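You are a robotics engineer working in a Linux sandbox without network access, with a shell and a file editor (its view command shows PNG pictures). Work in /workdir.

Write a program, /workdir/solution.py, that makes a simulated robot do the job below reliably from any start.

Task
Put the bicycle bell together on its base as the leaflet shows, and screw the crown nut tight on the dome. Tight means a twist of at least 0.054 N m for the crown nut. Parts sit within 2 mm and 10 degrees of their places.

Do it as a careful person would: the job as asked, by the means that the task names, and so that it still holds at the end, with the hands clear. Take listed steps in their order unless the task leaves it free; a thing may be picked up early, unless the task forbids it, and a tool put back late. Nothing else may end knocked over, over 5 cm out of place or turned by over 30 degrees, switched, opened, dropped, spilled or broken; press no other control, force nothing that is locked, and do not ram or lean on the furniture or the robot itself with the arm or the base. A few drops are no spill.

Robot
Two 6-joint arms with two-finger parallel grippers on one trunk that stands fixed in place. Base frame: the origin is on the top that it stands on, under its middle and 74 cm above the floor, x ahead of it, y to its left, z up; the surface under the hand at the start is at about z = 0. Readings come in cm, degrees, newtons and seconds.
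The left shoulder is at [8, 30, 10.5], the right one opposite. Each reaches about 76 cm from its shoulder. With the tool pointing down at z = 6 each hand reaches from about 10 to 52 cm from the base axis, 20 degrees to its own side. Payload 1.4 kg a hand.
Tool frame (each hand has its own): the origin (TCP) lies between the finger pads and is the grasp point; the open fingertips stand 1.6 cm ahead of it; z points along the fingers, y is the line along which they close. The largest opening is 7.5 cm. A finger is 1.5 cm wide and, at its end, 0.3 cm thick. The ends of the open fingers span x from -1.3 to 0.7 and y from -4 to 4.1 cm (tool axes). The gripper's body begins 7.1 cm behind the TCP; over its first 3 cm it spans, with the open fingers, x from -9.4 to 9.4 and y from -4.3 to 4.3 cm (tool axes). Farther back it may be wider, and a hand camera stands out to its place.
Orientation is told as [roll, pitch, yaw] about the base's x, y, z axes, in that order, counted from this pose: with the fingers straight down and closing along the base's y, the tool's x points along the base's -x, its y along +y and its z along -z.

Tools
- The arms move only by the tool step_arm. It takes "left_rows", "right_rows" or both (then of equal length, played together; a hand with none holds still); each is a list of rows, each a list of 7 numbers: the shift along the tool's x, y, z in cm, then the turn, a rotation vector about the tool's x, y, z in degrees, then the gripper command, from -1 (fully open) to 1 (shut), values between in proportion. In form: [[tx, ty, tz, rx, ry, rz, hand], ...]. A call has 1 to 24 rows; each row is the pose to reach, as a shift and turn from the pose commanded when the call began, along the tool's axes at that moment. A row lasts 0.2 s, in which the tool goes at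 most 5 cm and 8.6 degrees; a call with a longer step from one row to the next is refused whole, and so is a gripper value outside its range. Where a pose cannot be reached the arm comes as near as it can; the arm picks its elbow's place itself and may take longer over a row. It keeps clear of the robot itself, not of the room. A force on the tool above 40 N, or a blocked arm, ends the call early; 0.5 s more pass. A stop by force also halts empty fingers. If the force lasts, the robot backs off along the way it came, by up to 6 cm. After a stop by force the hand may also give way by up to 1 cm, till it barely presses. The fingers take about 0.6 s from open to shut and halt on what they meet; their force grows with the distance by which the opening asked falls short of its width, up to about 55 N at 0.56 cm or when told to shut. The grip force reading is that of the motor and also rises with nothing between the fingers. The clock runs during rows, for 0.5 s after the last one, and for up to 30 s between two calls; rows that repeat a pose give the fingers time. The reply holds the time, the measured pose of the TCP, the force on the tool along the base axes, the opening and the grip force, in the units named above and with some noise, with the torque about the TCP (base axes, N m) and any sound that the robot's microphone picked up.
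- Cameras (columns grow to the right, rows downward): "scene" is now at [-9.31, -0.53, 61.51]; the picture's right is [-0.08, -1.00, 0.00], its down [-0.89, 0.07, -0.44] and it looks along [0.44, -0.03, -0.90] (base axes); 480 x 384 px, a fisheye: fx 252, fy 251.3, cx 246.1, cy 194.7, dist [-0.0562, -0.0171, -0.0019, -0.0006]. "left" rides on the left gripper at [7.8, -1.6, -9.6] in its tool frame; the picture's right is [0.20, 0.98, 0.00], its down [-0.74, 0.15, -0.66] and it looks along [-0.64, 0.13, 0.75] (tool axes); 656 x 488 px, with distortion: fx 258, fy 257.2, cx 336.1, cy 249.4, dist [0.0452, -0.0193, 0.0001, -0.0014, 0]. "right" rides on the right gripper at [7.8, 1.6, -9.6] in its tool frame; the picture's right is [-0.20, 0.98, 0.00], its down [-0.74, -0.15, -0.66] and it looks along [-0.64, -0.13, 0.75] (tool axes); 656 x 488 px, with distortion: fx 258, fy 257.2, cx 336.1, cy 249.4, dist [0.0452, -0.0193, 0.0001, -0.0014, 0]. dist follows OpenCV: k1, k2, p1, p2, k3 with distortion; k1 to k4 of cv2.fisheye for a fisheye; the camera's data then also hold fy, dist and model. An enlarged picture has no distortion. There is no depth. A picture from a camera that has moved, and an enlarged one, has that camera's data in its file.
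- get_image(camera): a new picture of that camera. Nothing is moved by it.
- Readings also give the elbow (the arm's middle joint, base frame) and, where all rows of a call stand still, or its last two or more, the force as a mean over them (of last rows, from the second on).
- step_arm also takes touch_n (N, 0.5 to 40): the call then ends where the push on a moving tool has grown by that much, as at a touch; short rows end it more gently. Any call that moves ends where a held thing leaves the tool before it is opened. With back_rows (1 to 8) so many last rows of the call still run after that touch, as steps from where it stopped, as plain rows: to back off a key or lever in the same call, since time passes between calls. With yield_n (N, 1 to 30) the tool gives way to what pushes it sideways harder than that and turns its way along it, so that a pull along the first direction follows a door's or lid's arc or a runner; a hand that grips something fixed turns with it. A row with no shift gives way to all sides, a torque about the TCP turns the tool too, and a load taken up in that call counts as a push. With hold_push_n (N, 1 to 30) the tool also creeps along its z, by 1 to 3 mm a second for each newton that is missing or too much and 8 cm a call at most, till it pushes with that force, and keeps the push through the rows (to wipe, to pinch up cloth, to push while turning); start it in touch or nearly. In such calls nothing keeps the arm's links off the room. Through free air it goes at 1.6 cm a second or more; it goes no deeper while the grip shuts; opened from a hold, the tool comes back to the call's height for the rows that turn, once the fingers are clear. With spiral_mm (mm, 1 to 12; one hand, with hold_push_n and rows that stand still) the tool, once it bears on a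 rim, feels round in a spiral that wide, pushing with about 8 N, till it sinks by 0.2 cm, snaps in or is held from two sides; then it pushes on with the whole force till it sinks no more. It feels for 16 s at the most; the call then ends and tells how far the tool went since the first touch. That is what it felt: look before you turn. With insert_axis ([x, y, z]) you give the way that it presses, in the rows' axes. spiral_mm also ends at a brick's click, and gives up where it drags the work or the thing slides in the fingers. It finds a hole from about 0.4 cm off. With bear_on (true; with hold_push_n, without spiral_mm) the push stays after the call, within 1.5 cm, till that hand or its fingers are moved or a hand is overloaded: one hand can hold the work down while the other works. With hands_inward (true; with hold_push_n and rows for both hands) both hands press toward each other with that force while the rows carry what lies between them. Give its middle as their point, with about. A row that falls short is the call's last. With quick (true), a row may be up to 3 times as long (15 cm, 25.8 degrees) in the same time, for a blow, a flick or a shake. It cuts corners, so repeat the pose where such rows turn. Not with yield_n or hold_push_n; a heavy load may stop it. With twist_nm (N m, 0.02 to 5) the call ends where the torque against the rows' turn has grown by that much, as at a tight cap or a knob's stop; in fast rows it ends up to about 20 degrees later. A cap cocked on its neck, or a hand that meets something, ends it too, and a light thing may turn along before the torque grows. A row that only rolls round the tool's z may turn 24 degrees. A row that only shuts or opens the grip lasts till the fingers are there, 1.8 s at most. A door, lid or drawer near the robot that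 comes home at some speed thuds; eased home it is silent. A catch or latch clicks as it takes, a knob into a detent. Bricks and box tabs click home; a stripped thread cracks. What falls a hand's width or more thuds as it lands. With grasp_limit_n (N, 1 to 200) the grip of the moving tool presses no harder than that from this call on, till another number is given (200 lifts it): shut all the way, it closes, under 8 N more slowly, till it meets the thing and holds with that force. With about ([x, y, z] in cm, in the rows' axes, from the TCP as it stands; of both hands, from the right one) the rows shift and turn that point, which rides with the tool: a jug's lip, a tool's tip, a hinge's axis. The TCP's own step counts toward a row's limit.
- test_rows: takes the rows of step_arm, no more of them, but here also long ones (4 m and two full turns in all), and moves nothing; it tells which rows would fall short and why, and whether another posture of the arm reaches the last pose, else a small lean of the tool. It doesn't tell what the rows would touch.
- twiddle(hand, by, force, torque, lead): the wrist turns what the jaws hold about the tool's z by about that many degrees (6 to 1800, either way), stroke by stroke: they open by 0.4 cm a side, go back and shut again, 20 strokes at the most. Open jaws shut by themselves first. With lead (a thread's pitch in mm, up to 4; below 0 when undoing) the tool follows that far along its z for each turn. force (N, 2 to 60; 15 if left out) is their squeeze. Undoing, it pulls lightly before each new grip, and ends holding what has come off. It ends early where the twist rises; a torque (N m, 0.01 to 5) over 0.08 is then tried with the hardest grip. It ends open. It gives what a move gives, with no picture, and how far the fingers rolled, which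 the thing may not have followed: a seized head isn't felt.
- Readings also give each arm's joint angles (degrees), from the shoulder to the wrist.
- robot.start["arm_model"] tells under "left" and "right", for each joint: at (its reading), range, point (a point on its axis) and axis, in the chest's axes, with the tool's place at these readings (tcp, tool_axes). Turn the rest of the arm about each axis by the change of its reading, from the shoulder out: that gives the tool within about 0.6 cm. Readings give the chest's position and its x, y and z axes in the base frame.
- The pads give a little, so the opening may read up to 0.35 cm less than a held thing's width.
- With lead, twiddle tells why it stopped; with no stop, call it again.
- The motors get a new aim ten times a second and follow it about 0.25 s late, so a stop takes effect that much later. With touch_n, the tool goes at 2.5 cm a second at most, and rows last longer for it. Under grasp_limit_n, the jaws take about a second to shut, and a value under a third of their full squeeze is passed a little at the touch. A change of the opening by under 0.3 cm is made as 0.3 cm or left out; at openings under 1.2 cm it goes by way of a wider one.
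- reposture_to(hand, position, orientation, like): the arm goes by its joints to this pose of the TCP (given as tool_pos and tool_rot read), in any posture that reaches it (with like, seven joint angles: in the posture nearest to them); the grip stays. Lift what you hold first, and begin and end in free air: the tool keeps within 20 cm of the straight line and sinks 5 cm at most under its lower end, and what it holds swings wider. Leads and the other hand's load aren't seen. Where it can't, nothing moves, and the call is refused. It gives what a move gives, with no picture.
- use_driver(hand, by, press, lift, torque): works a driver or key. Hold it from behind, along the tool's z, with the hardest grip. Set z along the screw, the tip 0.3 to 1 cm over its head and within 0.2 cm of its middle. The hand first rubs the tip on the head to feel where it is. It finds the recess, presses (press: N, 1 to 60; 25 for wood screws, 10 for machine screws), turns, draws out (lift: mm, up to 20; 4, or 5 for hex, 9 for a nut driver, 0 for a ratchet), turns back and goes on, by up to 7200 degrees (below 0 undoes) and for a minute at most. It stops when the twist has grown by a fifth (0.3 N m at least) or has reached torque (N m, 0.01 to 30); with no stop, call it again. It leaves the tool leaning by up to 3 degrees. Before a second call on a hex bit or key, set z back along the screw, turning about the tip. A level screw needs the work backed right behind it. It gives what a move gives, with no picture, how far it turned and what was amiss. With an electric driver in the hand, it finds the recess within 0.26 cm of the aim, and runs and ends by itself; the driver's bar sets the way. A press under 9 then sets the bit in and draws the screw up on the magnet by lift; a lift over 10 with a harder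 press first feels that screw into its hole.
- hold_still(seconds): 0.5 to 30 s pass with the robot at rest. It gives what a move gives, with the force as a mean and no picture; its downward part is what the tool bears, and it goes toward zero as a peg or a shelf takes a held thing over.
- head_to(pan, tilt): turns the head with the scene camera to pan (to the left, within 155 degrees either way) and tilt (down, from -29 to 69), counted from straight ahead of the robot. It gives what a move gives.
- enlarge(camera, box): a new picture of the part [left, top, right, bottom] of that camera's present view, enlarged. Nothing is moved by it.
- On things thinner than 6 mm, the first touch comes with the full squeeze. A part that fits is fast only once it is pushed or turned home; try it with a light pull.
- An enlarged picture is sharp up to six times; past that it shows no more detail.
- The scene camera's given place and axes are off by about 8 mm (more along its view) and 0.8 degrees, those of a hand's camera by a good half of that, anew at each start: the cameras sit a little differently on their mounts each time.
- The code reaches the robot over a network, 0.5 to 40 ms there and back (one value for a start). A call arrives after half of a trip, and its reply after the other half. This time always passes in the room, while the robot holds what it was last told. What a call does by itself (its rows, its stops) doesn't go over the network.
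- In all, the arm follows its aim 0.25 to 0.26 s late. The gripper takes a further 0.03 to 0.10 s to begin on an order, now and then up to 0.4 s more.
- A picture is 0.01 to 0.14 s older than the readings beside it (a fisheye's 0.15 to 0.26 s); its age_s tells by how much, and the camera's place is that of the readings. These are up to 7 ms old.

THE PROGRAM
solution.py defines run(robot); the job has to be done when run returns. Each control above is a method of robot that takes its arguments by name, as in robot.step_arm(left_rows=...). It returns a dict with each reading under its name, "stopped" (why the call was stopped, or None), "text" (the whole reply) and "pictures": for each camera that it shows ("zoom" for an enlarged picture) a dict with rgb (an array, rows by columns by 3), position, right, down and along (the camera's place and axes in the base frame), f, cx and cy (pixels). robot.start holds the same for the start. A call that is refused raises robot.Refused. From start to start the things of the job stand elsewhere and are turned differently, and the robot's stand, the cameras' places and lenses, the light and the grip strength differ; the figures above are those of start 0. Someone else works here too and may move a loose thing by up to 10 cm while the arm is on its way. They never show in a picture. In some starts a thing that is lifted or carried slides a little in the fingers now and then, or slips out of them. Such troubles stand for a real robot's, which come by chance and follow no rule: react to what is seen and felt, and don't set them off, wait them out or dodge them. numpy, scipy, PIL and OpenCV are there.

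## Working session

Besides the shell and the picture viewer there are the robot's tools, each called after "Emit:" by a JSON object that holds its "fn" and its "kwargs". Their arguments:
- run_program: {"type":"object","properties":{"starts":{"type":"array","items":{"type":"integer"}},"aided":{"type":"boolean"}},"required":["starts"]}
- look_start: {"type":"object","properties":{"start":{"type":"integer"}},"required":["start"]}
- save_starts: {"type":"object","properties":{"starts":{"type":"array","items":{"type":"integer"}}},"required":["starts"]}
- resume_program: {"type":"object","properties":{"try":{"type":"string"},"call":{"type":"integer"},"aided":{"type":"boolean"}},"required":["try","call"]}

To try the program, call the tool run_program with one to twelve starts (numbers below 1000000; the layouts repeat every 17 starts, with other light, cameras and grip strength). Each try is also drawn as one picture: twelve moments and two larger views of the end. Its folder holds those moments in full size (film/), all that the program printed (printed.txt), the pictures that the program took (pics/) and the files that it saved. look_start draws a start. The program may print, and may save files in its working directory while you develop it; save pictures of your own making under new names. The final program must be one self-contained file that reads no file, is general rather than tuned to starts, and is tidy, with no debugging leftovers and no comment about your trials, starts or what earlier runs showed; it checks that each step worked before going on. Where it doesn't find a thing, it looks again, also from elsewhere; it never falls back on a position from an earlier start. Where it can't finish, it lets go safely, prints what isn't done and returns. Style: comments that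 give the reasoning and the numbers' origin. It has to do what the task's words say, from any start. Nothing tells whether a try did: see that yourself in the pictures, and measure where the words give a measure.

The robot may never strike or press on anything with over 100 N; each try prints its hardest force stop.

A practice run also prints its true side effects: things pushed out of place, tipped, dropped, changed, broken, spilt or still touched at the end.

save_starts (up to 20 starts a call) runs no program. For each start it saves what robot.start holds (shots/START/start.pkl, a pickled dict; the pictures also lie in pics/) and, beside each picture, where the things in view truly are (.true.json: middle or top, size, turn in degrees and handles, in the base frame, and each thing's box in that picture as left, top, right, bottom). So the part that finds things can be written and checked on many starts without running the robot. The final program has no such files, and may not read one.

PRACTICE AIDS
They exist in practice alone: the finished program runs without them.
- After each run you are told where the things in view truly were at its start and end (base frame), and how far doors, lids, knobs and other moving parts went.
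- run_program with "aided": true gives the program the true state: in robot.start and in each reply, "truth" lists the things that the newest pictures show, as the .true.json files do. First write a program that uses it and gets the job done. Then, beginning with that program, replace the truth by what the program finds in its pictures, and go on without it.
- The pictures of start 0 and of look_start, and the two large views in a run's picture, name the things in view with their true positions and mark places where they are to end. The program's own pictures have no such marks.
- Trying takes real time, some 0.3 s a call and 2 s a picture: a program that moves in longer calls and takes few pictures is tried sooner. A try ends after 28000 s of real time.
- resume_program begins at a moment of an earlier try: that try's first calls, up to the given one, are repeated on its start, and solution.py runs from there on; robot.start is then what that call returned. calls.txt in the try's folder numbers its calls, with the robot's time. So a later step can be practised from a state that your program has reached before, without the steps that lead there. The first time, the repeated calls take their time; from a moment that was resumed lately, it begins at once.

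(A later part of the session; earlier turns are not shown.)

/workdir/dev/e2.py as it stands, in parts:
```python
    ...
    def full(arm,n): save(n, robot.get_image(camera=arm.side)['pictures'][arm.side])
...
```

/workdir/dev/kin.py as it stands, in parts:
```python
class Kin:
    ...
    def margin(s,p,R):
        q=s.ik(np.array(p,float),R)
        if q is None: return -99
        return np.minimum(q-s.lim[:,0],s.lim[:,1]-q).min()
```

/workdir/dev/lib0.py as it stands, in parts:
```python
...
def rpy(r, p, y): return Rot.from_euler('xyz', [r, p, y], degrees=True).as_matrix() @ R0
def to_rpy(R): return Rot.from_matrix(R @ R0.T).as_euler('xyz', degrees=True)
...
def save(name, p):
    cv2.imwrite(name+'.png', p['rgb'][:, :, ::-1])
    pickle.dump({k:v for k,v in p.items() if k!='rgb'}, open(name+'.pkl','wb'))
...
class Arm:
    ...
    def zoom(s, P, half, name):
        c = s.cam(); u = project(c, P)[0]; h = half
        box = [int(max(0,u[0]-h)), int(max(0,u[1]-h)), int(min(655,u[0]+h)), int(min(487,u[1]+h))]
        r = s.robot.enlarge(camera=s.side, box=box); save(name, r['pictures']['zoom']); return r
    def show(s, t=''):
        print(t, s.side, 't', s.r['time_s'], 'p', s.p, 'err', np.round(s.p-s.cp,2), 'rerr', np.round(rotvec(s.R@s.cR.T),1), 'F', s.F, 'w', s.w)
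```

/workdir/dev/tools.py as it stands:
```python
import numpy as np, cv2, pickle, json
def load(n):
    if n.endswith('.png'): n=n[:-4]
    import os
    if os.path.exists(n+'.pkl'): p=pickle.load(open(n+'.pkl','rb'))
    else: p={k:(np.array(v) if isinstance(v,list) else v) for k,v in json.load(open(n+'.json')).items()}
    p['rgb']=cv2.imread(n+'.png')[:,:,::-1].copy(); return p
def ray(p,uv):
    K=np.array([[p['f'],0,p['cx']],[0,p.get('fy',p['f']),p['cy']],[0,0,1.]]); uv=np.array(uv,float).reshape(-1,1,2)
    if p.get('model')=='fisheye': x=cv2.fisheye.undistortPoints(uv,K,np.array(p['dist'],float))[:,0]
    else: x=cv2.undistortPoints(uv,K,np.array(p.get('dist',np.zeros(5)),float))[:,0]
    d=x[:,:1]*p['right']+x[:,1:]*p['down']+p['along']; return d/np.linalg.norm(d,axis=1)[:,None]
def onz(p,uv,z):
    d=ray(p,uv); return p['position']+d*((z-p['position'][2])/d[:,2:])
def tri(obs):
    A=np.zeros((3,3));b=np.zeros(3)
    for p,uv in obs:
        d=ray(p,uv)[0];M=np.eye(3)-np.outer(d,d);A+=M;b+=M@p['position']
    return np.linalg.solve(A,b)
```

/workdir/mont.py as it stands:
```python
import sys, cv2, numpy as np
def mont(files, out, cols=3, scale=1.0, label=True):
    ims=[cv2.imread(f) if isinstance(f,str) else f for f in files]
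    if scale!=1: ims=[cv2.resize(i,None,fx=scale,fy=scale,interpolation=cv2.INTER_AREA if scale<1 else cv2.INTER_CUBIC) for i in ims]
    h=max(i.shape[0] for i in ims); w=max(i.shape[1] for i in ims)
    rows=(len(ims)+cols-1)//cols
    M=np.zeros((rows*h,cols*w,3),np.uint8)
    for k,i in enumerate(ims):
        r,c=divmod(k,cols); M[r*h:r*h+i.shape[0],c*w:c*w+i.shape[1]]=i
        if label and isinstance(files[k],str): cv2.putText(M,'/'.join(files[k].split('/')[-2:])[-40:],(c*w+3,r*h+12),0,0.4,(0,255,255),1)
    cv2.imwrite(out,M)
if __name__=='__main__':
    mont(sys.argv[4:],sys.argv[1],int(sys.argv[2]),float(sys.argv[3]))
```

```bash
mkdir -p /workdir/src; cd /workdir; cat > src/10_geom.py <<'EOF'
import cv2
import numpy as np
from scipy.spatial.transform import Rotation

# ----------------------------------------------------------------------------------------------
# Poses. Lengths are in cm and angles in degrees; a pose is a 4 x 4 matrix.
# ----------------------------------------------------------------------------------------------

UP = np.array([0.0, 0.0, 1.0])
FINGERS_DOWN = np.diag([-1.0, 1.0, -1.0])  # the tool's axes at roll = pitch = yaw = 0
inv = np.linalg.inv
norm = np.linalg.norm


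def unit(v):
    return v / np.maximum(norm(v, axis=-1, keepdims=True), 1e-12)


def rotmat(vector):
    return cv2.Rodrigues(np.radians(np.array(vector, float)))[0]


def rotvec(matrix):
    return Rotation.from_matrix(matrix[:3, :3]).as_rotvec(degrees=True)


def pose(place=(0, 0, 0), turn=(0, 0, 0)):
    """A pose from a place and either a rotation vector or a rotation matrix."""
    T = np.eye(4)
    T[:3, :3] = turn if np.ndim(turn) == 2 else rotmat(turn)
    T[:3, 3] = place
    return T


def level(x, y, z, yaw=0.0):
    return pose((x, y, z), (0, 0, yaw))


def apply(T, points):
    return np.asarray(points, float) @ T[:3, :3].T + T[:3, 3]


def shifted(T, shift):
    return pose(shift) @ T


def offset(A, B):
    """The shift and turn that take pose A to pose B, in A's axes."""
    D = inv(A) @ B
    return np.r_[D[:3, 3], rotvec(D)]


def yaw_of(T):
    return np.degrees(np.arctan2(T[1, 0] - T[0, 1], T[0, 0] + T[1, 1]))


def tilt_of(T):
    return np.degrees(np.arccos(np.clip(T[2, 2], -1, 1)))


def wrap(angle, period=360.0):
    return (angle + period / 2) % period - period / 2


# ----------------------------------------------------------------------------------------------
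# Solids: meshes that know which of their edges show in a picture.
# ----------------------------------------------------------------------------------------------

class Solid:
    """Triangles, which hide what lies behind them, and edges with the normals of their two faces."""

    FIELDS = ("triangles", "ends", "normals", "sharp")

    def __init__(self, triangles, ends, normals, sharp):
        self.triangles, self.ends, self.normals, self.sharp = triangles, ends, normals, sharp

    def __add__(self, other):
        return Solid(*(np.concatenate([getattr(self, k), getattr(other, k)]) for k in self.FIELDS))

    def at(self, T):
        return Solid(apply(T, self.triangles), apply(T, self.ends), self.normals @ T[:3, :3].T, self.sharp)

    def mute(self):
        """The same solid as a mere screen, whose own edges aren't looked for."""
        return Solid(self.triangles, self.ends[:0], self.normals[:0], self.sharp[:0])


def loft(rings, hollow=False, crease=33.0):
    """A skin over rings of points (anticlockwise, from the bottom up); capped unless it closes on itself.

    Faces that meet at more than `crease` degrees make a sharp edge; other edges show only as outline.
    """
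    rings = np.array(rings, float)
    if hollow:
        rings = np.concatenate([rings, rings[:1]])
    else:
        middles = np.broadcast_to(rings.mean(1, keepdims=True), rings.shape)
        rings = np.concatenate([middles[:1], rings, middles[-1:]])
    beside = np.roll(rings, -1, 1)
    a, b, c, d = rings[:-1], beside[:-1], beside[1:], rings[1:]
    faces = unit(np.cross(c - a, d - b))
    triangles = np.concatenate([np.stack(t, 2).reshape(-1, 3, 3) for t in ((a, b, c), (a, c, d))])
    ends = np.concatenate([np.stack(e, 2).reshape(-1, 2, 3) for e in ((a, b), (a, d))])
    normals = np.concatenate([np.stack([faces, np.roll(faces, 1, k)], 2).reshape(-1, 2, 3) for k in (0, 1)])
    bend = (normals[:, 0] * normals[:, 1]).sum(1)
    keep = (norm(ends[:, 0] - ends[:, 1], axis=1) > 1e-6) & (bend < 1 - 1e-9)
    return Solid(triangles, ends[keep], normals[keep], bend[keep] < np.cos(np.radians(crease)))


def circle(radius, centre=(0, 0), n=24, span=None):
    t = np.radians(np.linspace(*span, n) if span else np.arange(n) * 360.0 / n)
    return np.c_[np.cos(t), np.sin(t)] * radius + centre


def at_height(outline, z):
    return np.c_[outline, np.full(len(outline), z)]


def prism(outline, bottom, top):
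    return loft([at_height(outline, bottom), at_height(outline, top)])


def lathe(profile, centre=(0, 0), n=24, **how):
    """A turned solid; the profile lists (radius, height)."""
    return loft([at_height(circle(r, centre, n), z) for r, z in profile], **how)


def pin(centre, radius, bottom, top, chamfer):
    return lathe([(radius, bottom), (radius, top - chamfer), (radius - chamfer, top)], centre, 20)


def capsule(start, end, radius):
    """The outline of a bar with round ends whose centres lie on the x axis."""
    return np.r_[circle(radius, (end, 0), 11, (-90, 90)), circle(radius, (start, 0), 11, (90, 270))]


def rounded_box(low, high, radius):
    rings = []
    for slope in (-90, -60, -30, -0.01, 0.01, 30, 60, 90):
        r = max(radius * np.cos(np.radians(slope)), 1e-3)
        z = (high[2] - radius if slope > 0 else low[2] + radius) + radius * np.sin(np.radians(slope))
        x0, y0, x1, y1 = low[0] + radius, low[1] + radius, high[0] - radius, high[1] - radius
        corners = enumerate([(x1, y1), (x0, y1), (x0, y0), (x1, y0)])
        rings.append(at_height(np.concatenate([circle(r, c, 4, (90 * k, 90 * k + 90)) for k, c in corners]), z))
    return loft(rings, crease=60.0)


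def marking(outline, z, side=1.0):
    """A closed line on a level face, such as a hole's rim; side -1 puts it on an underside."""
    points = at_height(outline, z)
    normals = np.broadcast_to(UP * side, (len(points), 2, 3))
    ends = np.stack([points, np.roll(points, -1, 0)], 1)
    return Solid(np.zeros((0, 3, 3)), ends, normals, np.ones(len(points), bool))


def cog(count, root, tip, foot, crest, phase=0.0, pitch=None):
    """The outline of `count` teeth, `foot` wide at the root radius and `crest` wide at the tip radius."""
    tooth = np.array([(root, -foot / 2), (tip, -crest / 2), (tip, crest / 2), (root, foot / 2)])
    angles = phase + (pitch or 360.0 / count) * np.arange(count)
    return np.concatenate([tooth @ rotmat((0, 0, a))[:2, :2].T for a in angles])
EOF
cat > src/30_vision.py <<'EOF'


# ----------------------------------------------------------------------------------------------
# Pictures, and fitting solids to the edges in them.
# ----------------------------------------------------------------------------------------------

class Picture:
    """An enlarged picture, which has no distortion. Poses given to it are in the camera's axes."""

    def __init__(self, data):
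        self.rgb = np.asarray(data["rgb"], np.float32)
        self.height, self.width = self.rgb.shape[:2]
        self.f = np.array([data["f"], data.get("fy", data["f"])], float)
        self.centre = np.array([data["cx"], data["cy"]], float)
        axes = np.stack([data["right"], data["down"], data["along"]], 1)
        self.camera = pose(data["position"], Rotation.from_matrix(axes).as_matrix())
        # Contrast counts relative to brightness, so that shade and dim light change little.
        self.tones = np.log(self.rgb + 25.0)

    def project(self, points):
        return points[..., :2] / np.maximum(points[..., 2:], 1e-3) * self.f + self.centre

    def rays(self, pixels):
        flat = (np.asarray(pixels, float) - self.centre) / self.f
        return np.concatenate([flat, np.ones_like(flat[..., :1])], -1)

    def inside(self, pixels, margin=0):
        return ((pixels >= margin) & (pixels <= np.array([self.width, self.height]) - 1 - margin)).all(-1)

    def read(self, pixels, image=None):
        grid = pixels.reshape(len(pixels), -1, 2).astype(np.float32)
        image = self.rgb if image is None else image
        values = cv2.remap(image, grid, None, cv2.INTER_LINEAR, borderMode=cv2.BORDER_REPLICATE)
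        return values.reshape(pixels.shape[:-1] + image.shape[2:])


def hidden(points, triangles, slack=0.03):
    """Which points lie behind one of the triangles, as seen from the origin."""
    normal = np.cross(triangles[:, 1] - triangles[:, 0], triangles[:, 2] - triangles[:, 0])
    reach = (normal * triangles[:, 0]).sum(1)
    facing = (reach < -1e-9) & (triangles[:, :, 2].min(1) > 0.1)
    triangles, normal, reach = triangles[facing], normal[facing], reach[facing]
    corners = (triangles[..., :2] / triangles[..., 2:]).astype(np.float32)
    flat = (points[:, :2] / points[:, 2:]).astype(np.float32)
    low, high = corners.min(1), corners.max(1)
    u, v = flat[:, :1], flat[:, 1:]
    i, j = np.nonzero((u >= low[:, 0]) & (u <= high[:, 0]) & (v >= low[:, 1]) & (v <= high[:, 1]))
    a = corners[j] - flat[i, None]
    b = np.roll(a, -1, 1)
    within = (a[..., 0] * b[..., 1] - a[..., 1] * b[..., 0] <= 0).all(1)
    i, j = i[within], j[within]
    behind = ((points[i] * normal[j]).sum(1) - reach[j]) / norm(normal[j], axis=1) < -slack / 3
    behind &= (1 - reach[j] / np.minimum((points[i] * normal[j]).sum(1), -1e-12)) * points[i, 2] > slack
    result = np.zeros(len(points), bool)
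    result[i[behind]] = True
    return result


def visible_edges(picture, solid, T, screens=None, count=400):
    """About `count` points on the edges that show: their edge, share along it, place, and normal in the picture."""
    ends = apply(T, solid.ends)
    facing = np.einsum("ekj,ej->ek", solid.normals @ T[:3, :3].T, ends.mean(1)) < 0
    shows = np.where(solid.sharp, facing.any(1), facing[:, 0] != facing[:, 1]) & (ends[:, :, 2].min(1) > 1)
    pixels = picture.project(ends)
    shows &= (pixels.max(1) > 0).all(1) & (pixels.min(1) < (picture.width, picture.height)).all(1)
    edges = np.nonzero(shows)[0]
    run = pixels[edges, 1] - pixels[edges, 0]
    length = norm(run, axis=1)
    total = np.cumsum(np.minimum(length, 2 * picture.width))
    if not len(edges) or total[-1] < 8:
        return np.zeros(0, int), np.zeros(0), np.zeros((0, 3)), np.zeros((0, 2))
    step = max(2.0, total[-1] / (1.5 * count))
    marks = np.arange(step / 2, total[-1], step)
    k = np.searchsorted(total, marks)
    share = 1 - (total[k] - marks) / np.diff(total, prepend=0)[k]
    edges = edges[k]
    points = solid.ends[edges, 0] * (1 - share[:, None]) + solid.ends[edges, 1] * share[:, None]
    seen = apply(T, points)
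    triangles = apply(T, solid.triangles)
    if screens is not None:
        triangles = np.concatenate([triangles, screens.triangles])
    good = picture.inside(picture.project(seen), 3) & ~hidden(seen, triangles)
    across = unit(run[k][:, ::-1] * (1, -1))
    return edges[good], share[good], points[good], across[good]


def edge_candidates(picture, pixels, across, reach, blur):
    """For each pixel, the three clearest edges within `reach` along its normal: distances and weights."""
    pad = int(3 * blur + 2)
    steps = np.arange(-reach - pad, reach + pad + 1.0)
    along = across[:, ::-1] * (1, -1)
    grid = (pixels[:, None, None] + steps[None, :, None, None] * across[:, None, None]
            + np.arange(-2.0, 2.1)[None, None, :, None] * along[:, None, None] * min(blur, 1.0))
    profile = picture.read(grid).mean(2)
    k = np.arange(-pad + 1, pad)
    bell = np.exp(-0.5 * (k / blur) ** 2)
    slope = cv2.filter2D(profile, -1, (k * bell / np.abs(k * bell).sum() * 2)[None].astype(np.float32))
    shade = cv2.filter2D(profile, -1, (bell / bell.sum())[None].astype(np.float32)).mean(2) + 25.0
    power = norm(slope, axis=2)
    left, middle, right = power[:, pad - 1:-pad - 1], power[:, pad:-pad], power[:, pad + 1:-pad + 1]
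    contrast = np.where((middle > left) & (middle >= right), middle / shade[:, pad:-pad], 0)
    place = steps[pad:-pad] + 0.5 * (left - right) / np.minimum(left - 2 * middle + right, -1e-6)
    best = np.argsort(-contrast, 1)[:, :3]
    contrast, place = np.take_along_axis(contrast, best, 1), np.take_along_axis(place, best, 1)
    # Grain makes steps of up to about 4 % of the brightness; an edge of 25 % is as sure as any.
    weight = np.clip((contrast - 0.04) / 0.21, 0, 1) * np.minimum(1, 2.5 * contrast / np.maximum(contrast[:, :1], 1e-6))
    return np.where(weight > 0, place, 1e3), weight


def match(distance, weight, moved, width):
    """Takes the likeliest candidate of each edge point; gives its distance and a weight that drops outliers."""
    gap = distance - moved[:, None]
    merit = weight / (1 + (gap / width) ** 2) ** 2
    best = merit.argmax(1)[:, None]
    return np.take_along_axis(gap, best, 1)[:, 0], np.take_along_axis(merit, best, 1)[:, 0]


def pixel_rates(picture, T, points, across):
    """How far each edge point moves along its normal per cm of shift and degree of turn in the solid's axes."""
    seen = apply(T, points)
    pull = across * picture.f / seen[:, 2:]
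    pull = np.c_[pull, -(pull * seen[:, :2]).sum(1) / seen[:, 2]] @ T[:3, :3]
    return np.c_[pull, np.radians(np.cross(points, pull))]


class Fit:
    """A fitted pose, the share of the solid's visible edges that the picture bears out, and their number."""

    def __init__(self, T, support=0.0, count=0, spread=None):
        self.T, self.support, self.count = T, support, count
        self.spread = np.full(6, np.inf) if spread is None else spread


def refine(picture, solid, T, doubt, screens=None, prior=None, reaches=(10, 5, 3), count=400):
    """Fits a pose to the picture's edges. `doubt` says how far it may lie from `prior`, along and about its axes."""
    prior = T if prior is None else prior
    stiffness = np.diag(np.asarray(doubt, float) ** -2.0)
    fit = Fit(T)
    for reach in reaches:
        _, _, points, across = visible_edges(picture, solid, T, screens, count)
        if len(points) < 12:
            return Fit(T)
        pixels = picture.project(apply(T, points))
        distance, weight = edge_candidates(picture, pixels, across, reach, 1.0 if reach < 6 else 1.5)
        for width in np.geomspace(reach * 0.6, max(reach * 0.25, 1.0), 6):
            moved = ((picture.project(apply(T, points)) - pixels) * across).sum(1)
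            gap, merit = match(distance, weight, moved, width)
            J = pixel_rates(picture, T, points, across)
            # Neighbouring edge points err alike, so all of them count as some 60 measurements of 0.5 px.
            W = merit * min(1.0, 60.0 / len(points)) / 0.5 ** 2
            H = (J.T * W) @ J + stiffness
            step = np.linalg.solve(H, (J.T * W) @ gap + stiffness @ offset(T, prior))
            T = T @ pose(step[:3], step[3:])
        moved = ((picture.project(apply(T, points)) - pixels) * across).sum(1)
        support = match(distance, np.sqrt(weight), moved, 2.0)[1].mean()
        fit = Fit(T, support, len(points), np.sqrt(np.diag(inv(H))))
    return fit
EOF
cat > dev/calib.py <<'EOF'
# joint fit of shape parameters and per-view poses (development only)
def overlay(pic, items, scale=1, screens=None, count=1500):
    im=cv2.resize(np.clip((pic.rgb/255)**0.7*255,0,255).astype(np.uint8)[:,:,::-1],None,fx=scale,fy=scale,interpolation=cv2.INTER_CUBIC)
    cols=[(0,255,0),(255,0,255),(0,255,255),(255,255,0),(0,128,255),(255,128,0)]
    for k,(s,T) in enumerate(items):
        e,sh,P,n=visible_edges(pic,s,T,screens,count)
        for u in pic.project(apply(T,P)):
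            x,y=np.round((u+.5)*scale-.5).astype(int); im[y:y+1+(scale>1),x:x+1+(scale>1)]=cols[k%6]
    return im
def joint(make, par, free, views, reaches=(12,8,5,3,3), doubt=(2,2,2,8,8,8), pdoubt=0.3, count=900, verbose=True):
    # views: list of [pic, T, screens]
    par=dict(par); par0=dict(par); T0=[v[1].copy() for v in views]; nf=len(free)
    for reach in reaches:
        S=make(par); data=[]
        for v in views:
            pic,T=v[0],v[1]
            e,sh,P,n=visible_edges(pic,S,T,v[2] if len(v)>2 else None,count)
            if len(P)<10: data.append(None); continue
            px=pic.project(apply(T,P)); d,w=edge_candidates(pic,px,n,reach,1.0 if reach<6 else 1.5)
            data.append((e,sh[:,None],n,px,d,w))
        for width in np.geomspace(reach*.6,max(reach*.25,1),5):
            S=make(par); dS=[]
            for k in free:
                q=dict(par); q[k]+=1e-4; s2=make(q); assert s2.ends.shape==S.ends.shape,k; dS.append((s2.ends-S.ends)/1e-4)
            N=nf+6*len(views); H=np.zeros((N,N)); g=np.zeros(N); sup=[]
            for i,k in enumerate(free):
                pd=pdoubt*(30 if k.startswith('a_') else 1); H[i,i]+=pd**-2; g[i]+=(par0[k]-par[k])*pd**-2
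            for vi,(v,D) in enumerate(zip(views,data)):
                idx=np.r_[np.arange(nf),nf+6*vi+np.arange(6)].astype(int); st=np.array(doubt,float)**-2.
                H[idx[nf:],idx[nf:]]+=st; g[idx[nf:]]+=st*offset(v[1],T0[vi])
                if D is None: sup.append(0); continue
                e,sh,n,px,d,w=D; pic,T=v[0],v[1]
                P=S.ends[e,0]*(1-sh)+S.ends[e,1]*sh
                moved=((pic.project(apply(T,P))-px)*n).sum(1); gap,m=match(d,w,moved,width)
                J=pixel_rates(pic,T,P,n)
                Jp=np.stack([((x[e,0]*(1-sh)+x[e,1]*sh)*J[:,:3]).sum(1) for x in dS],1) if nf else np.zeros((len(P),0))
                J=np.c_[Jp,J]; H[np.ix_(idx,idx)]+=(J.T*m)@J; g[idx]+=(J.T*m)@gap
                sup.append(match(d,np.sqrt(w),moved,2.)[1].mean())
            x=np.linalg.solve(H,g)
            for i,k in enumerate(free): par[k]+=x[i]
            for vi,v in enumerate(views): s=x[nf+6*vi:nf+6*vi+6]; v[1]=v[1]@pose(s[:3],s[3:])
    sd=np.sqrt(np.diag(inv(H)))
    if verbose:
        print(', '.join(f'{k}={par[k]:.3f}({sd[i]:.3f})' for i,k in enumerate(free))); print('support',np.round(sup,2))
    return par
def pnp(pic,P,uv,T):
    K=np.array([[pic.f[0],0,pic.centre[0]],[0,pic.f[1],pic.centre[1]],[0,0,1]])
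    ok,r,t=cv2.solvePnP(np.array(P,float),np.array(uv,float),K,None,cv2.Rodrigues(T[:3,:3])[0],T[:3,3].copy().reshape(3,1),True)
    return pose(t.ravel(),cv2.Rodrigues(r)[0])
def put(pic,T,P,uv):
    # shift T sideways so that its point P falls on pixel uv
    s=apply(T,P); return shifted(T,pic.rays(uv)*s[2]-s)
EOF
cat > dev/env.py <<'EOF'
import sys,glob,pickle,json,time; sys.path.insert(0,'/workdir')
from mont import mont
for f in sorted(glob.glob('/workdir/src/*.py')): exec(compile(open(f).read(),f,'exec'))
exec(open('/workdir/dev/tools.py').read()); exec(open('/workdir/dev/calib.py').read())
np.set_printoptions(precision=3,suppress=True,linewidth=170)
def P_(n):
    p=load(n)
    if 'dist' in p and p.get('model')!='fisheye':
        K=np.array([[p['f'],0,p['cx']],[0,p['fy'],p['cy']],[0,0,1.]]); p['rgb']=cv2.undistort(p['rgb'],K,np.array(p['dist'],float))
    return Picture(p)
EOF
cat > dev/c_base.py <<'EOF'
exec(open('/workdir/dev/env.py').read())
def base(p):
    R,r=p['R'],p['r']; g=p['a_gap']
    s=lathe([(R,p['cupb']),(R,0)],n=48)
    arc=np.linspace(-180+g,180-g,42)
    rings=[[ (rr*np.cos(np.radians(a)),rr*np.sin(np.radians(a)),z) for rr,z in ((r,0),(r,p['rim']),(R,p['rim']),(R,0))] for a in arc]
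    s+=loft(rings)
    s+=lathe([(p['pr'],0),(p['pr'],p['sh'])],n=20)+pin((0,0),p['tr'],p['sh'],p['top'],p['tc'])
    s+=pin((p['lx'],0),p['lr'],0,p['lh'],p['lc'])+pin((p['gx'],p['gy']),p['lr'],0,p['gh'],p['lc'])
    s+=lathe([(p['cr'],0),(p['cr'],p['ch'])],(p['sx'],p['sy']),20)+pin((p['sx'],p['sy']),p['sr'],p['ch'],p['sth'],p['sc'])
    s+=rounded_box((p['bx0'],-p['by'],p['bz0']),(p['bx1'],p['by'],p['bz1']),p['br'])
    for k in(-1,1):
        s+=rounded_box((-p['kx'],k*p['ky']-p['kw'],p['bz1']-.5),(p['kx'],k*p['ky']+p['kw'],p['kz']),p['kr'])
    s+=lathe([(p['hr']-p['hc'],-p['hl']),(p['hr'],-p['hl']+p['hc']),(p['hr'],p['hl']-p['hc']),(p['hr']-p['hc'],p['hl'])],n=32).at(pose((0,0,p['hz']),(90,0,0)))
    return s
par=dict(R=2.7,r=2.55,a_gap=26,cupb=-.2,rim=.3,pr=.25,sh=2.15,tr=.2,top=2.94,tc=.08,lx=-1.25,lr=.18,lh=.85,lc=.06,gx=.25,gy=-1.33,gh=.85,cr=.28,ch=.25,sx=1.3,sy=1.27,sr=.11,sth=.7,sc=.04,
 bx0=-3.8,bx1=3.8,by=4.9,bz0=-6.6,bz1=-4,br=.2,kx=1.6,ky=3.5,kw=.6,kz=-.2,kr=.2,hr=1.11,hc=.1,hl=5.6,hz=-1.7)
off=[(0,0),(656,0),(1312,0),(0,488),(656,488)]
pts={(0,0,2.94):[(373,356),(1033,354),(1673,355),(374,853),(1025,827)],
(-1.25,0,.85):[(347,191),(1061,213),(1726,255),(308,703),(989,697)],
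(.25,-1.33,.85):[(263,305),(931,240),(1634,208),(303,839),(940,811)],
(1.3,1.27,.7):[(440,333),None,(1594,321),(491,774),(1103,804)],
(0,0,0):[(344,250),(996,244),(1650,237),(361,743),(1005,748)],
(-2.4,1.1,.2):[(410,74),(1151,169),None,(309,562),(1022,589)],
(-2.4,-1.2,.2):[(238,115),(1037,96),None,(190,686),(888,655)]}
if __name__=='__main__':
  views=[]
  for i in range(5):
    pic=P_(f'runs/003_start0/z{i}'); T=inv(pic.camera)@level(33,-2,7.5)
    T=pnp(pic,[k for k,v in pts.items() if v[i]],[np.array(v[i])-off[i] for k,v in pts.items() if v[i]],T); views.append([pic,T])
    print(offset(inv(pic.camera)@level(33,-2,7.5),T))
  S=base(par)
  mont([overlay(v[0],[(S,v[1])],count=3000) for v in views],'pics/m.png',3)
  pickle.dump([v[1] for v in views],open('dev/baseT.pkl','wb'))
EOF
python3 dev/c_base.py
```

```text
[ 0.583  0.29  -0.44   0.744  1.646  1.027]
[ 0.237  0.581 -0.532 -0.839  0.096  1.854]
[-0.2    0.223 -0.148 -1.219  0.165  0.308]
[ 0.792  0.038 -0.467  2.491  2.054  0.731]
[ 0.762  0.186 -0.46   1.096  1.996  1.193]
```

View /workdir/pics/m.png

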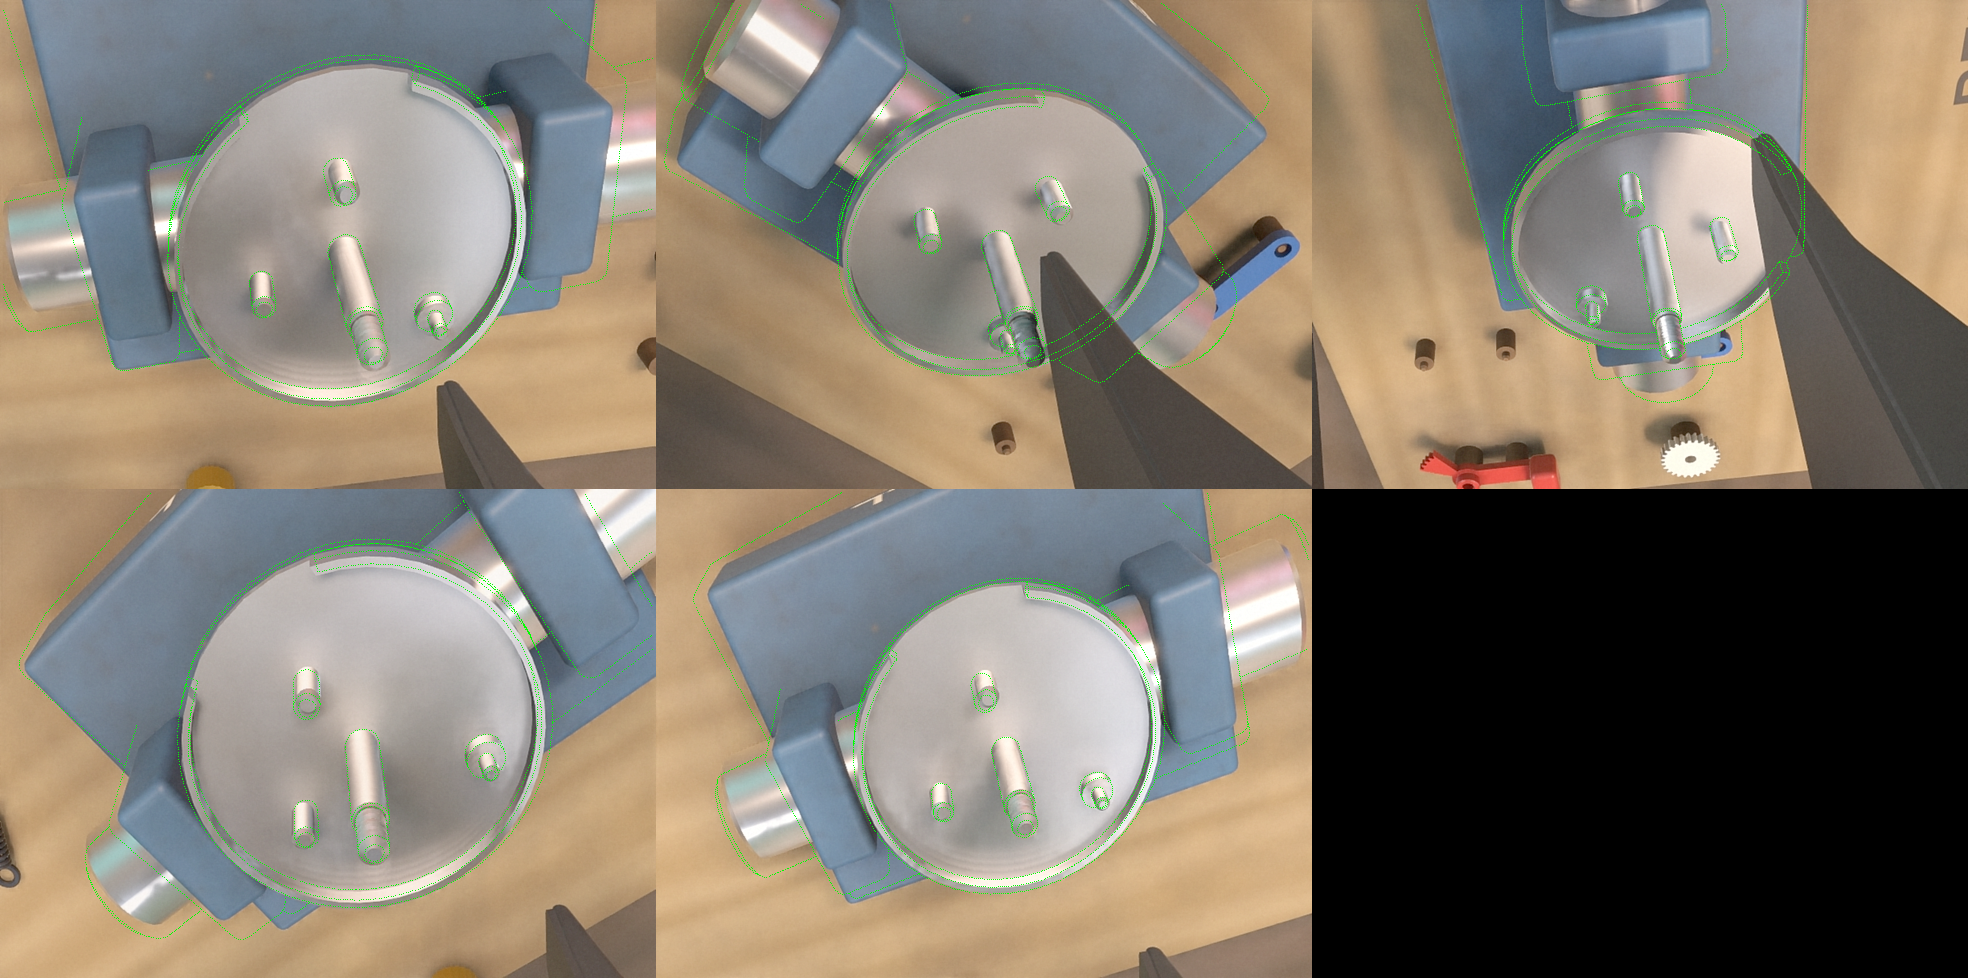

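```bash
cd /workdir; cat > dev/e3.py <<'EOF'
def run(robot):
    A = Arm(robot,'right'); L = Arm(robot,'left')
    KR=Kin(robot.start,'right'); KL=Kin(robot.start,'left')
    def go(arm,p,R,**k):
        m=(KR if arm is A else KL).margin(p,R)
        if m<0: print('unreachable',p,to_rpy(R),m); return False
        arm.go(p,R,hold=1,**k); arm.show(); return True
    def box(arm,b,n):
        r=robot.enlarge(camera=arm.side,box=b); save(n,r['pictures']['zoom']); return r
    def full(arm,n): return box(arm,[0,0,656,488],n)
    print(full(A,'f_open')['text'])
    for arm in (A,L):
        for g in (-1,0,0.6,1):
            arm.go(arm.cp,g=g,hold=5); arm.show(f'g{g}'); box(arm,[200,170,500,395],f'own_{arm.side}_{g}')
        arm.go(arm.cp,g=-1,hold=3)
    B=np.array([33,-2,6.5]); k=0
    go(A,[34,-20,13],rpy(0,0,0))
    for p,R in (([34,-12,11],rpy(0,-25,60)),([31,-12,9],rpy(0,-45,70)),([24,-10,9],rpy(0,-40,40)),([23,-3,8],rpy(0,-45,0)),([25,-3,11],rpy(0,-20,0)),([33,-3,15],rpy(0,-15,30))):
        if not go(A,p,R): continue
        full(A,f'Bfull{k}'); A.zoom(B,100,f'B{k}'); A.zoom(B+[0,0,2],60,f'Bz{k}'); k+=1
    go(A,[28,-10,15],rpy(0,-10,0)); go(A,[20,-18,10],rpy(0,0,0))
    for p,R in (([33,8,11],rpy(0,-30,-75)),([28,7,9],rpy(0,-45,-50)),([33,0,15],rpy(0,-20,-45))):
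        if not go(L,p,R): continue
        full(L,f'Bfull{k}'); L.zoom(B,100,f'B{k}'); L.zoom(B+[0,0,2],60,f'Bz{k}'); k+=1
    go(L,[26,12,14],rpy(0,-20,-45)); go(L,[18,6,8],rpy(0,-50,-90),g=-1)
    k=0
    for yaw in (0,45,90,120):
        if not go(A,[18,-6,7],rpy(0,0,yaw),g=0.3): continue
        L.zoom(np.array([18,-6,8.5]),75,f'other{k}'); pickle.dump((A.p,A.R,A.w),open(f'other{k}_tool.pkl','wb')); k+=1
    # fine steps
    go(A,[20,-20,10],rpy(0,0,0)); go(L,[20,20,12],rpy(0,0,0))
EOF
cat dev/lib0.py dev/kin.py dev/e3.py > solution.py
```

```text
(no output)
```

Emit:
{"fn": "run_program", "kwargs": {"starts": [0], "aided": true}}

```text
start 0: the program ran to its end; ended at 59 s after 70 calls; force stops 0; side effects: none; picture: runs/005_start0/film.png
truly, at the start (base frame, cm): thumb lever middle [38.7, 11.5, 2.2], turned -90.0 degrees; rotor arm middle [22.1, -1.4, 1.0], turned -146.0 degrees; bell dome middle [34.1, -20.1, 1.7], turned -92.0 degrees; crown nut middle [42.3, -5.4, 1.4], turned 138.0 degrees; bell leaflet middle [57.9, 7.7, 13.3], turned -85.0 degrees; bell base middle [33.0, -2.0, 5.7], turned -90.0 degrees; bell board middle [33.0, -2.0, 1.0], turned -90.0 degrees
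truly, at the end (base frame, cm): thumb lever middle [38.7, 11.5, 2.2], turned -90.0 degrees; lever spring middle [31.4, -11.3, 1.2], turned -36.0 degrees; rotor arm middle [22.1, -1.4, 1.0], turned -146.0 degrees; striker ring middle [26.8, -10.5, 1.9], turned -90.0 degrees; striker ring middle [26.8, -15.5, 1.9], turned -90.0 degrees; bell dome middle [34.1, -20.1, 1.7], turned -92.0 degrees; crown nut middle [42.3, -5.4, 1.4], turned 138.0 degrees; bell base middle [33.0, -2.0, 5.7], turned -90.0 degrees; bell board middle [33.0, -2.0, 1.0], turned -90.0 degrees; bell leaflet middle [57.9, 7.7, 13.3], turned -85.0 degrees
0. 0.] F [-0.7 -0.6 -0.1] w 7.5
g0 left t 13.2 p [39.83 29.78 13.11] err [ 0.01 -0.01  0.  ] rerr [0. 0. 0.] F [ 0.1 -1.1  0.4] w 3.8
g0.6 left t 15.2 p [39.83 29.78 13.11] err [ 0.01 -0.01  0.  ] rerr [0. 0. 0.] F [-0.3  0.7 -0.7] w 1.5
g1 left t 17.1 p [39.83 29.78 13.11] err [ 0.01 -0.01  0.  ] rerr [0. 0. 0.] F [ 0.5 -0.3  0.8] w 0.0
 right t 20.5 p [ 33.98 -19.86  13.  ] err [-0.02  0.14  0.  ] rerr [0.1 0.1 0.2] F [1.3 0.3 0.5] w 7.5
 right t 23.0 p [ 34.01 -12.09  10.93] err [ 0.01 -0.09 -0.07] rerr [-0.2  0.1 -0.3] F [ 0.3  0.4 -0.3] w 7.5
 right t 24.5 p [ 30.8  -12.14   8.97] err [-0.2  -0.14 -0.03] rerr [-0.3 -0.  -0.2] F [ 1.4  0.4 -0.1] w 7.5
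 right t 26.1 p [23.86 -9.96  9.05] err [-0.14  0.04  0.05] rerr [ 0.1 -0.3  0.3] F [ 0.4  0.5 -0.3] w 7.5
 right t 28.4 p [22.91 -2.94  8.02] err [-0.09  0.06  0.02] rerr [ 0.1 -0.1  0.3] F [ 1.3 -1.  -0.2] w 7.5
 right t 30.1 p [25.07 -2.96 11.07] err [0.07 0.04 0.07] rerr [ 0.2 -0.2 -0.2] F [-0.9 -1.6 -0.3] w 7.5
 right t 31.8 p [33.04 -2.93 15.09] err [0.04 0.07 0.09] rerr [-0.1 -0.5 -0.3] F [-0.6 -1.1 -0.3] w 7.5
 right t 33.5 p [ 28.03 -10.08  14.91] err [ 0.03 -0.08 -0.09] rerr [ 0.1 -0.2  0.2] F [0.3 0.1 1.1] w 7.5
 right t 35.2 p [ 20.05 -18.08  10.09] err [ 0.05 -0.08  0.09] rerr [-0.2  0.1 -0.2] F [0.7 0.8 0.6] w 7.5
 left t 37.9 p [33.03  8.17 11.03] err [0.03 0.17 0.03] rerr [-0.   0.2  0.2] F [-0.5  0.8  0.1] w 7.46
 left t 39.6 p [28.1   6.92  9.07] err [ 0.1  -0.08  0.07] rerr [ 0.1  0.1 -0.2] F [ 0.2 -0.9  0.4] w 7.46
 left t 41.3 p [ 3.296e+01 -1.000e-02  1.492e+01] err [-0.04 -0.01 -0.08] rerr [-0.3 -0.2 -0.2] F [-1.   1.2 -0.9] w 7.46
 left t 43.1 p [26.11 11.88 14.01] err [ 0.11 -0.12  0.01] rerr [-0.2 -0.1  0.2] F [-0.2  0.8  0.3] w 7.46
 left t 45.3 p [18.07  6.    7.99] err [ 0.07  0.   -0.01] rerr [ 0.2 -0.3  0.3] F [0.7 0.3 0.3] w 7.46
 right t 47.0 p [17.93 -6.19  7.01] err [-0.07 -0.19  0.01] rerr [ 0.2  0.2 -0. ] F [-1.  -0.6 -0.1] w 2.61
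 right t 49.0 p [18.02 -6.06  6.97] err [ 0.02 -0.06 -0.03] rerr [ 0.1 -0.1 -0. ] F [-1.  -0.6 -1.3] w 2.61
 right t 51.0 p [17.99 -6.01  6.98] err [-0.01 -0.01 -0.02] rerr [-0.2 -0.2 -1.5] F [-0.4 -0.4  0.1] w 2.61
 right t 51.7 p [17.98 -5.99  6.96] err [-0.02  0.01 -0.04] rerr [ -0.   -0.2 -31.5] F [-0.9 -0.4  0. ] w 2.61
 right t 55.5 p [ 12.52 -18.88  10.  ] err [-7.48  1.12  0.  ] rerr [ -0.1  -0.2 -31.1] F [ 0.6 -0.2  1.1] w 2.61
 left t 58.8 p [20.1  19.94 12.01] err [ 0.1  -0.06  0.01] rerr [-0.3  0.1 -0.3] F [-1.5  0.2  0. ] w 7.46
```

```bash
cd /workdir; head -3 runs/005_start0/printed.txt; cd runs/005_start0; python3 ../../mont.py ../../pics/m.png 4 0.75 B[0-8].png Bz1.png Bz3.png Bfull4.png; python3 ../../mont.py ../../pics/m2.png 4 0.75 own_right_-1.png own_right_0.png own_right_0.6.png own_right_1.png other[0-2].png own_left_0.6.png
```

```text
0.98 times; it has an f, cx and cy of its own
g-1 right t 1.8 p [ 39.84 -29.78  13.09] err [0.   0.01 0.  ] rerr [-0.  -0.1  0.1] F [-0.8  0.  -0.2] w 7.5
g0 right t 3.8 p [ 39.84 -29.78  13.09] err [0.   0.01 0.  ] rerr [-0.  -0.1  0.1] F [-0.2 -0.3  0.1] w 3.8
```

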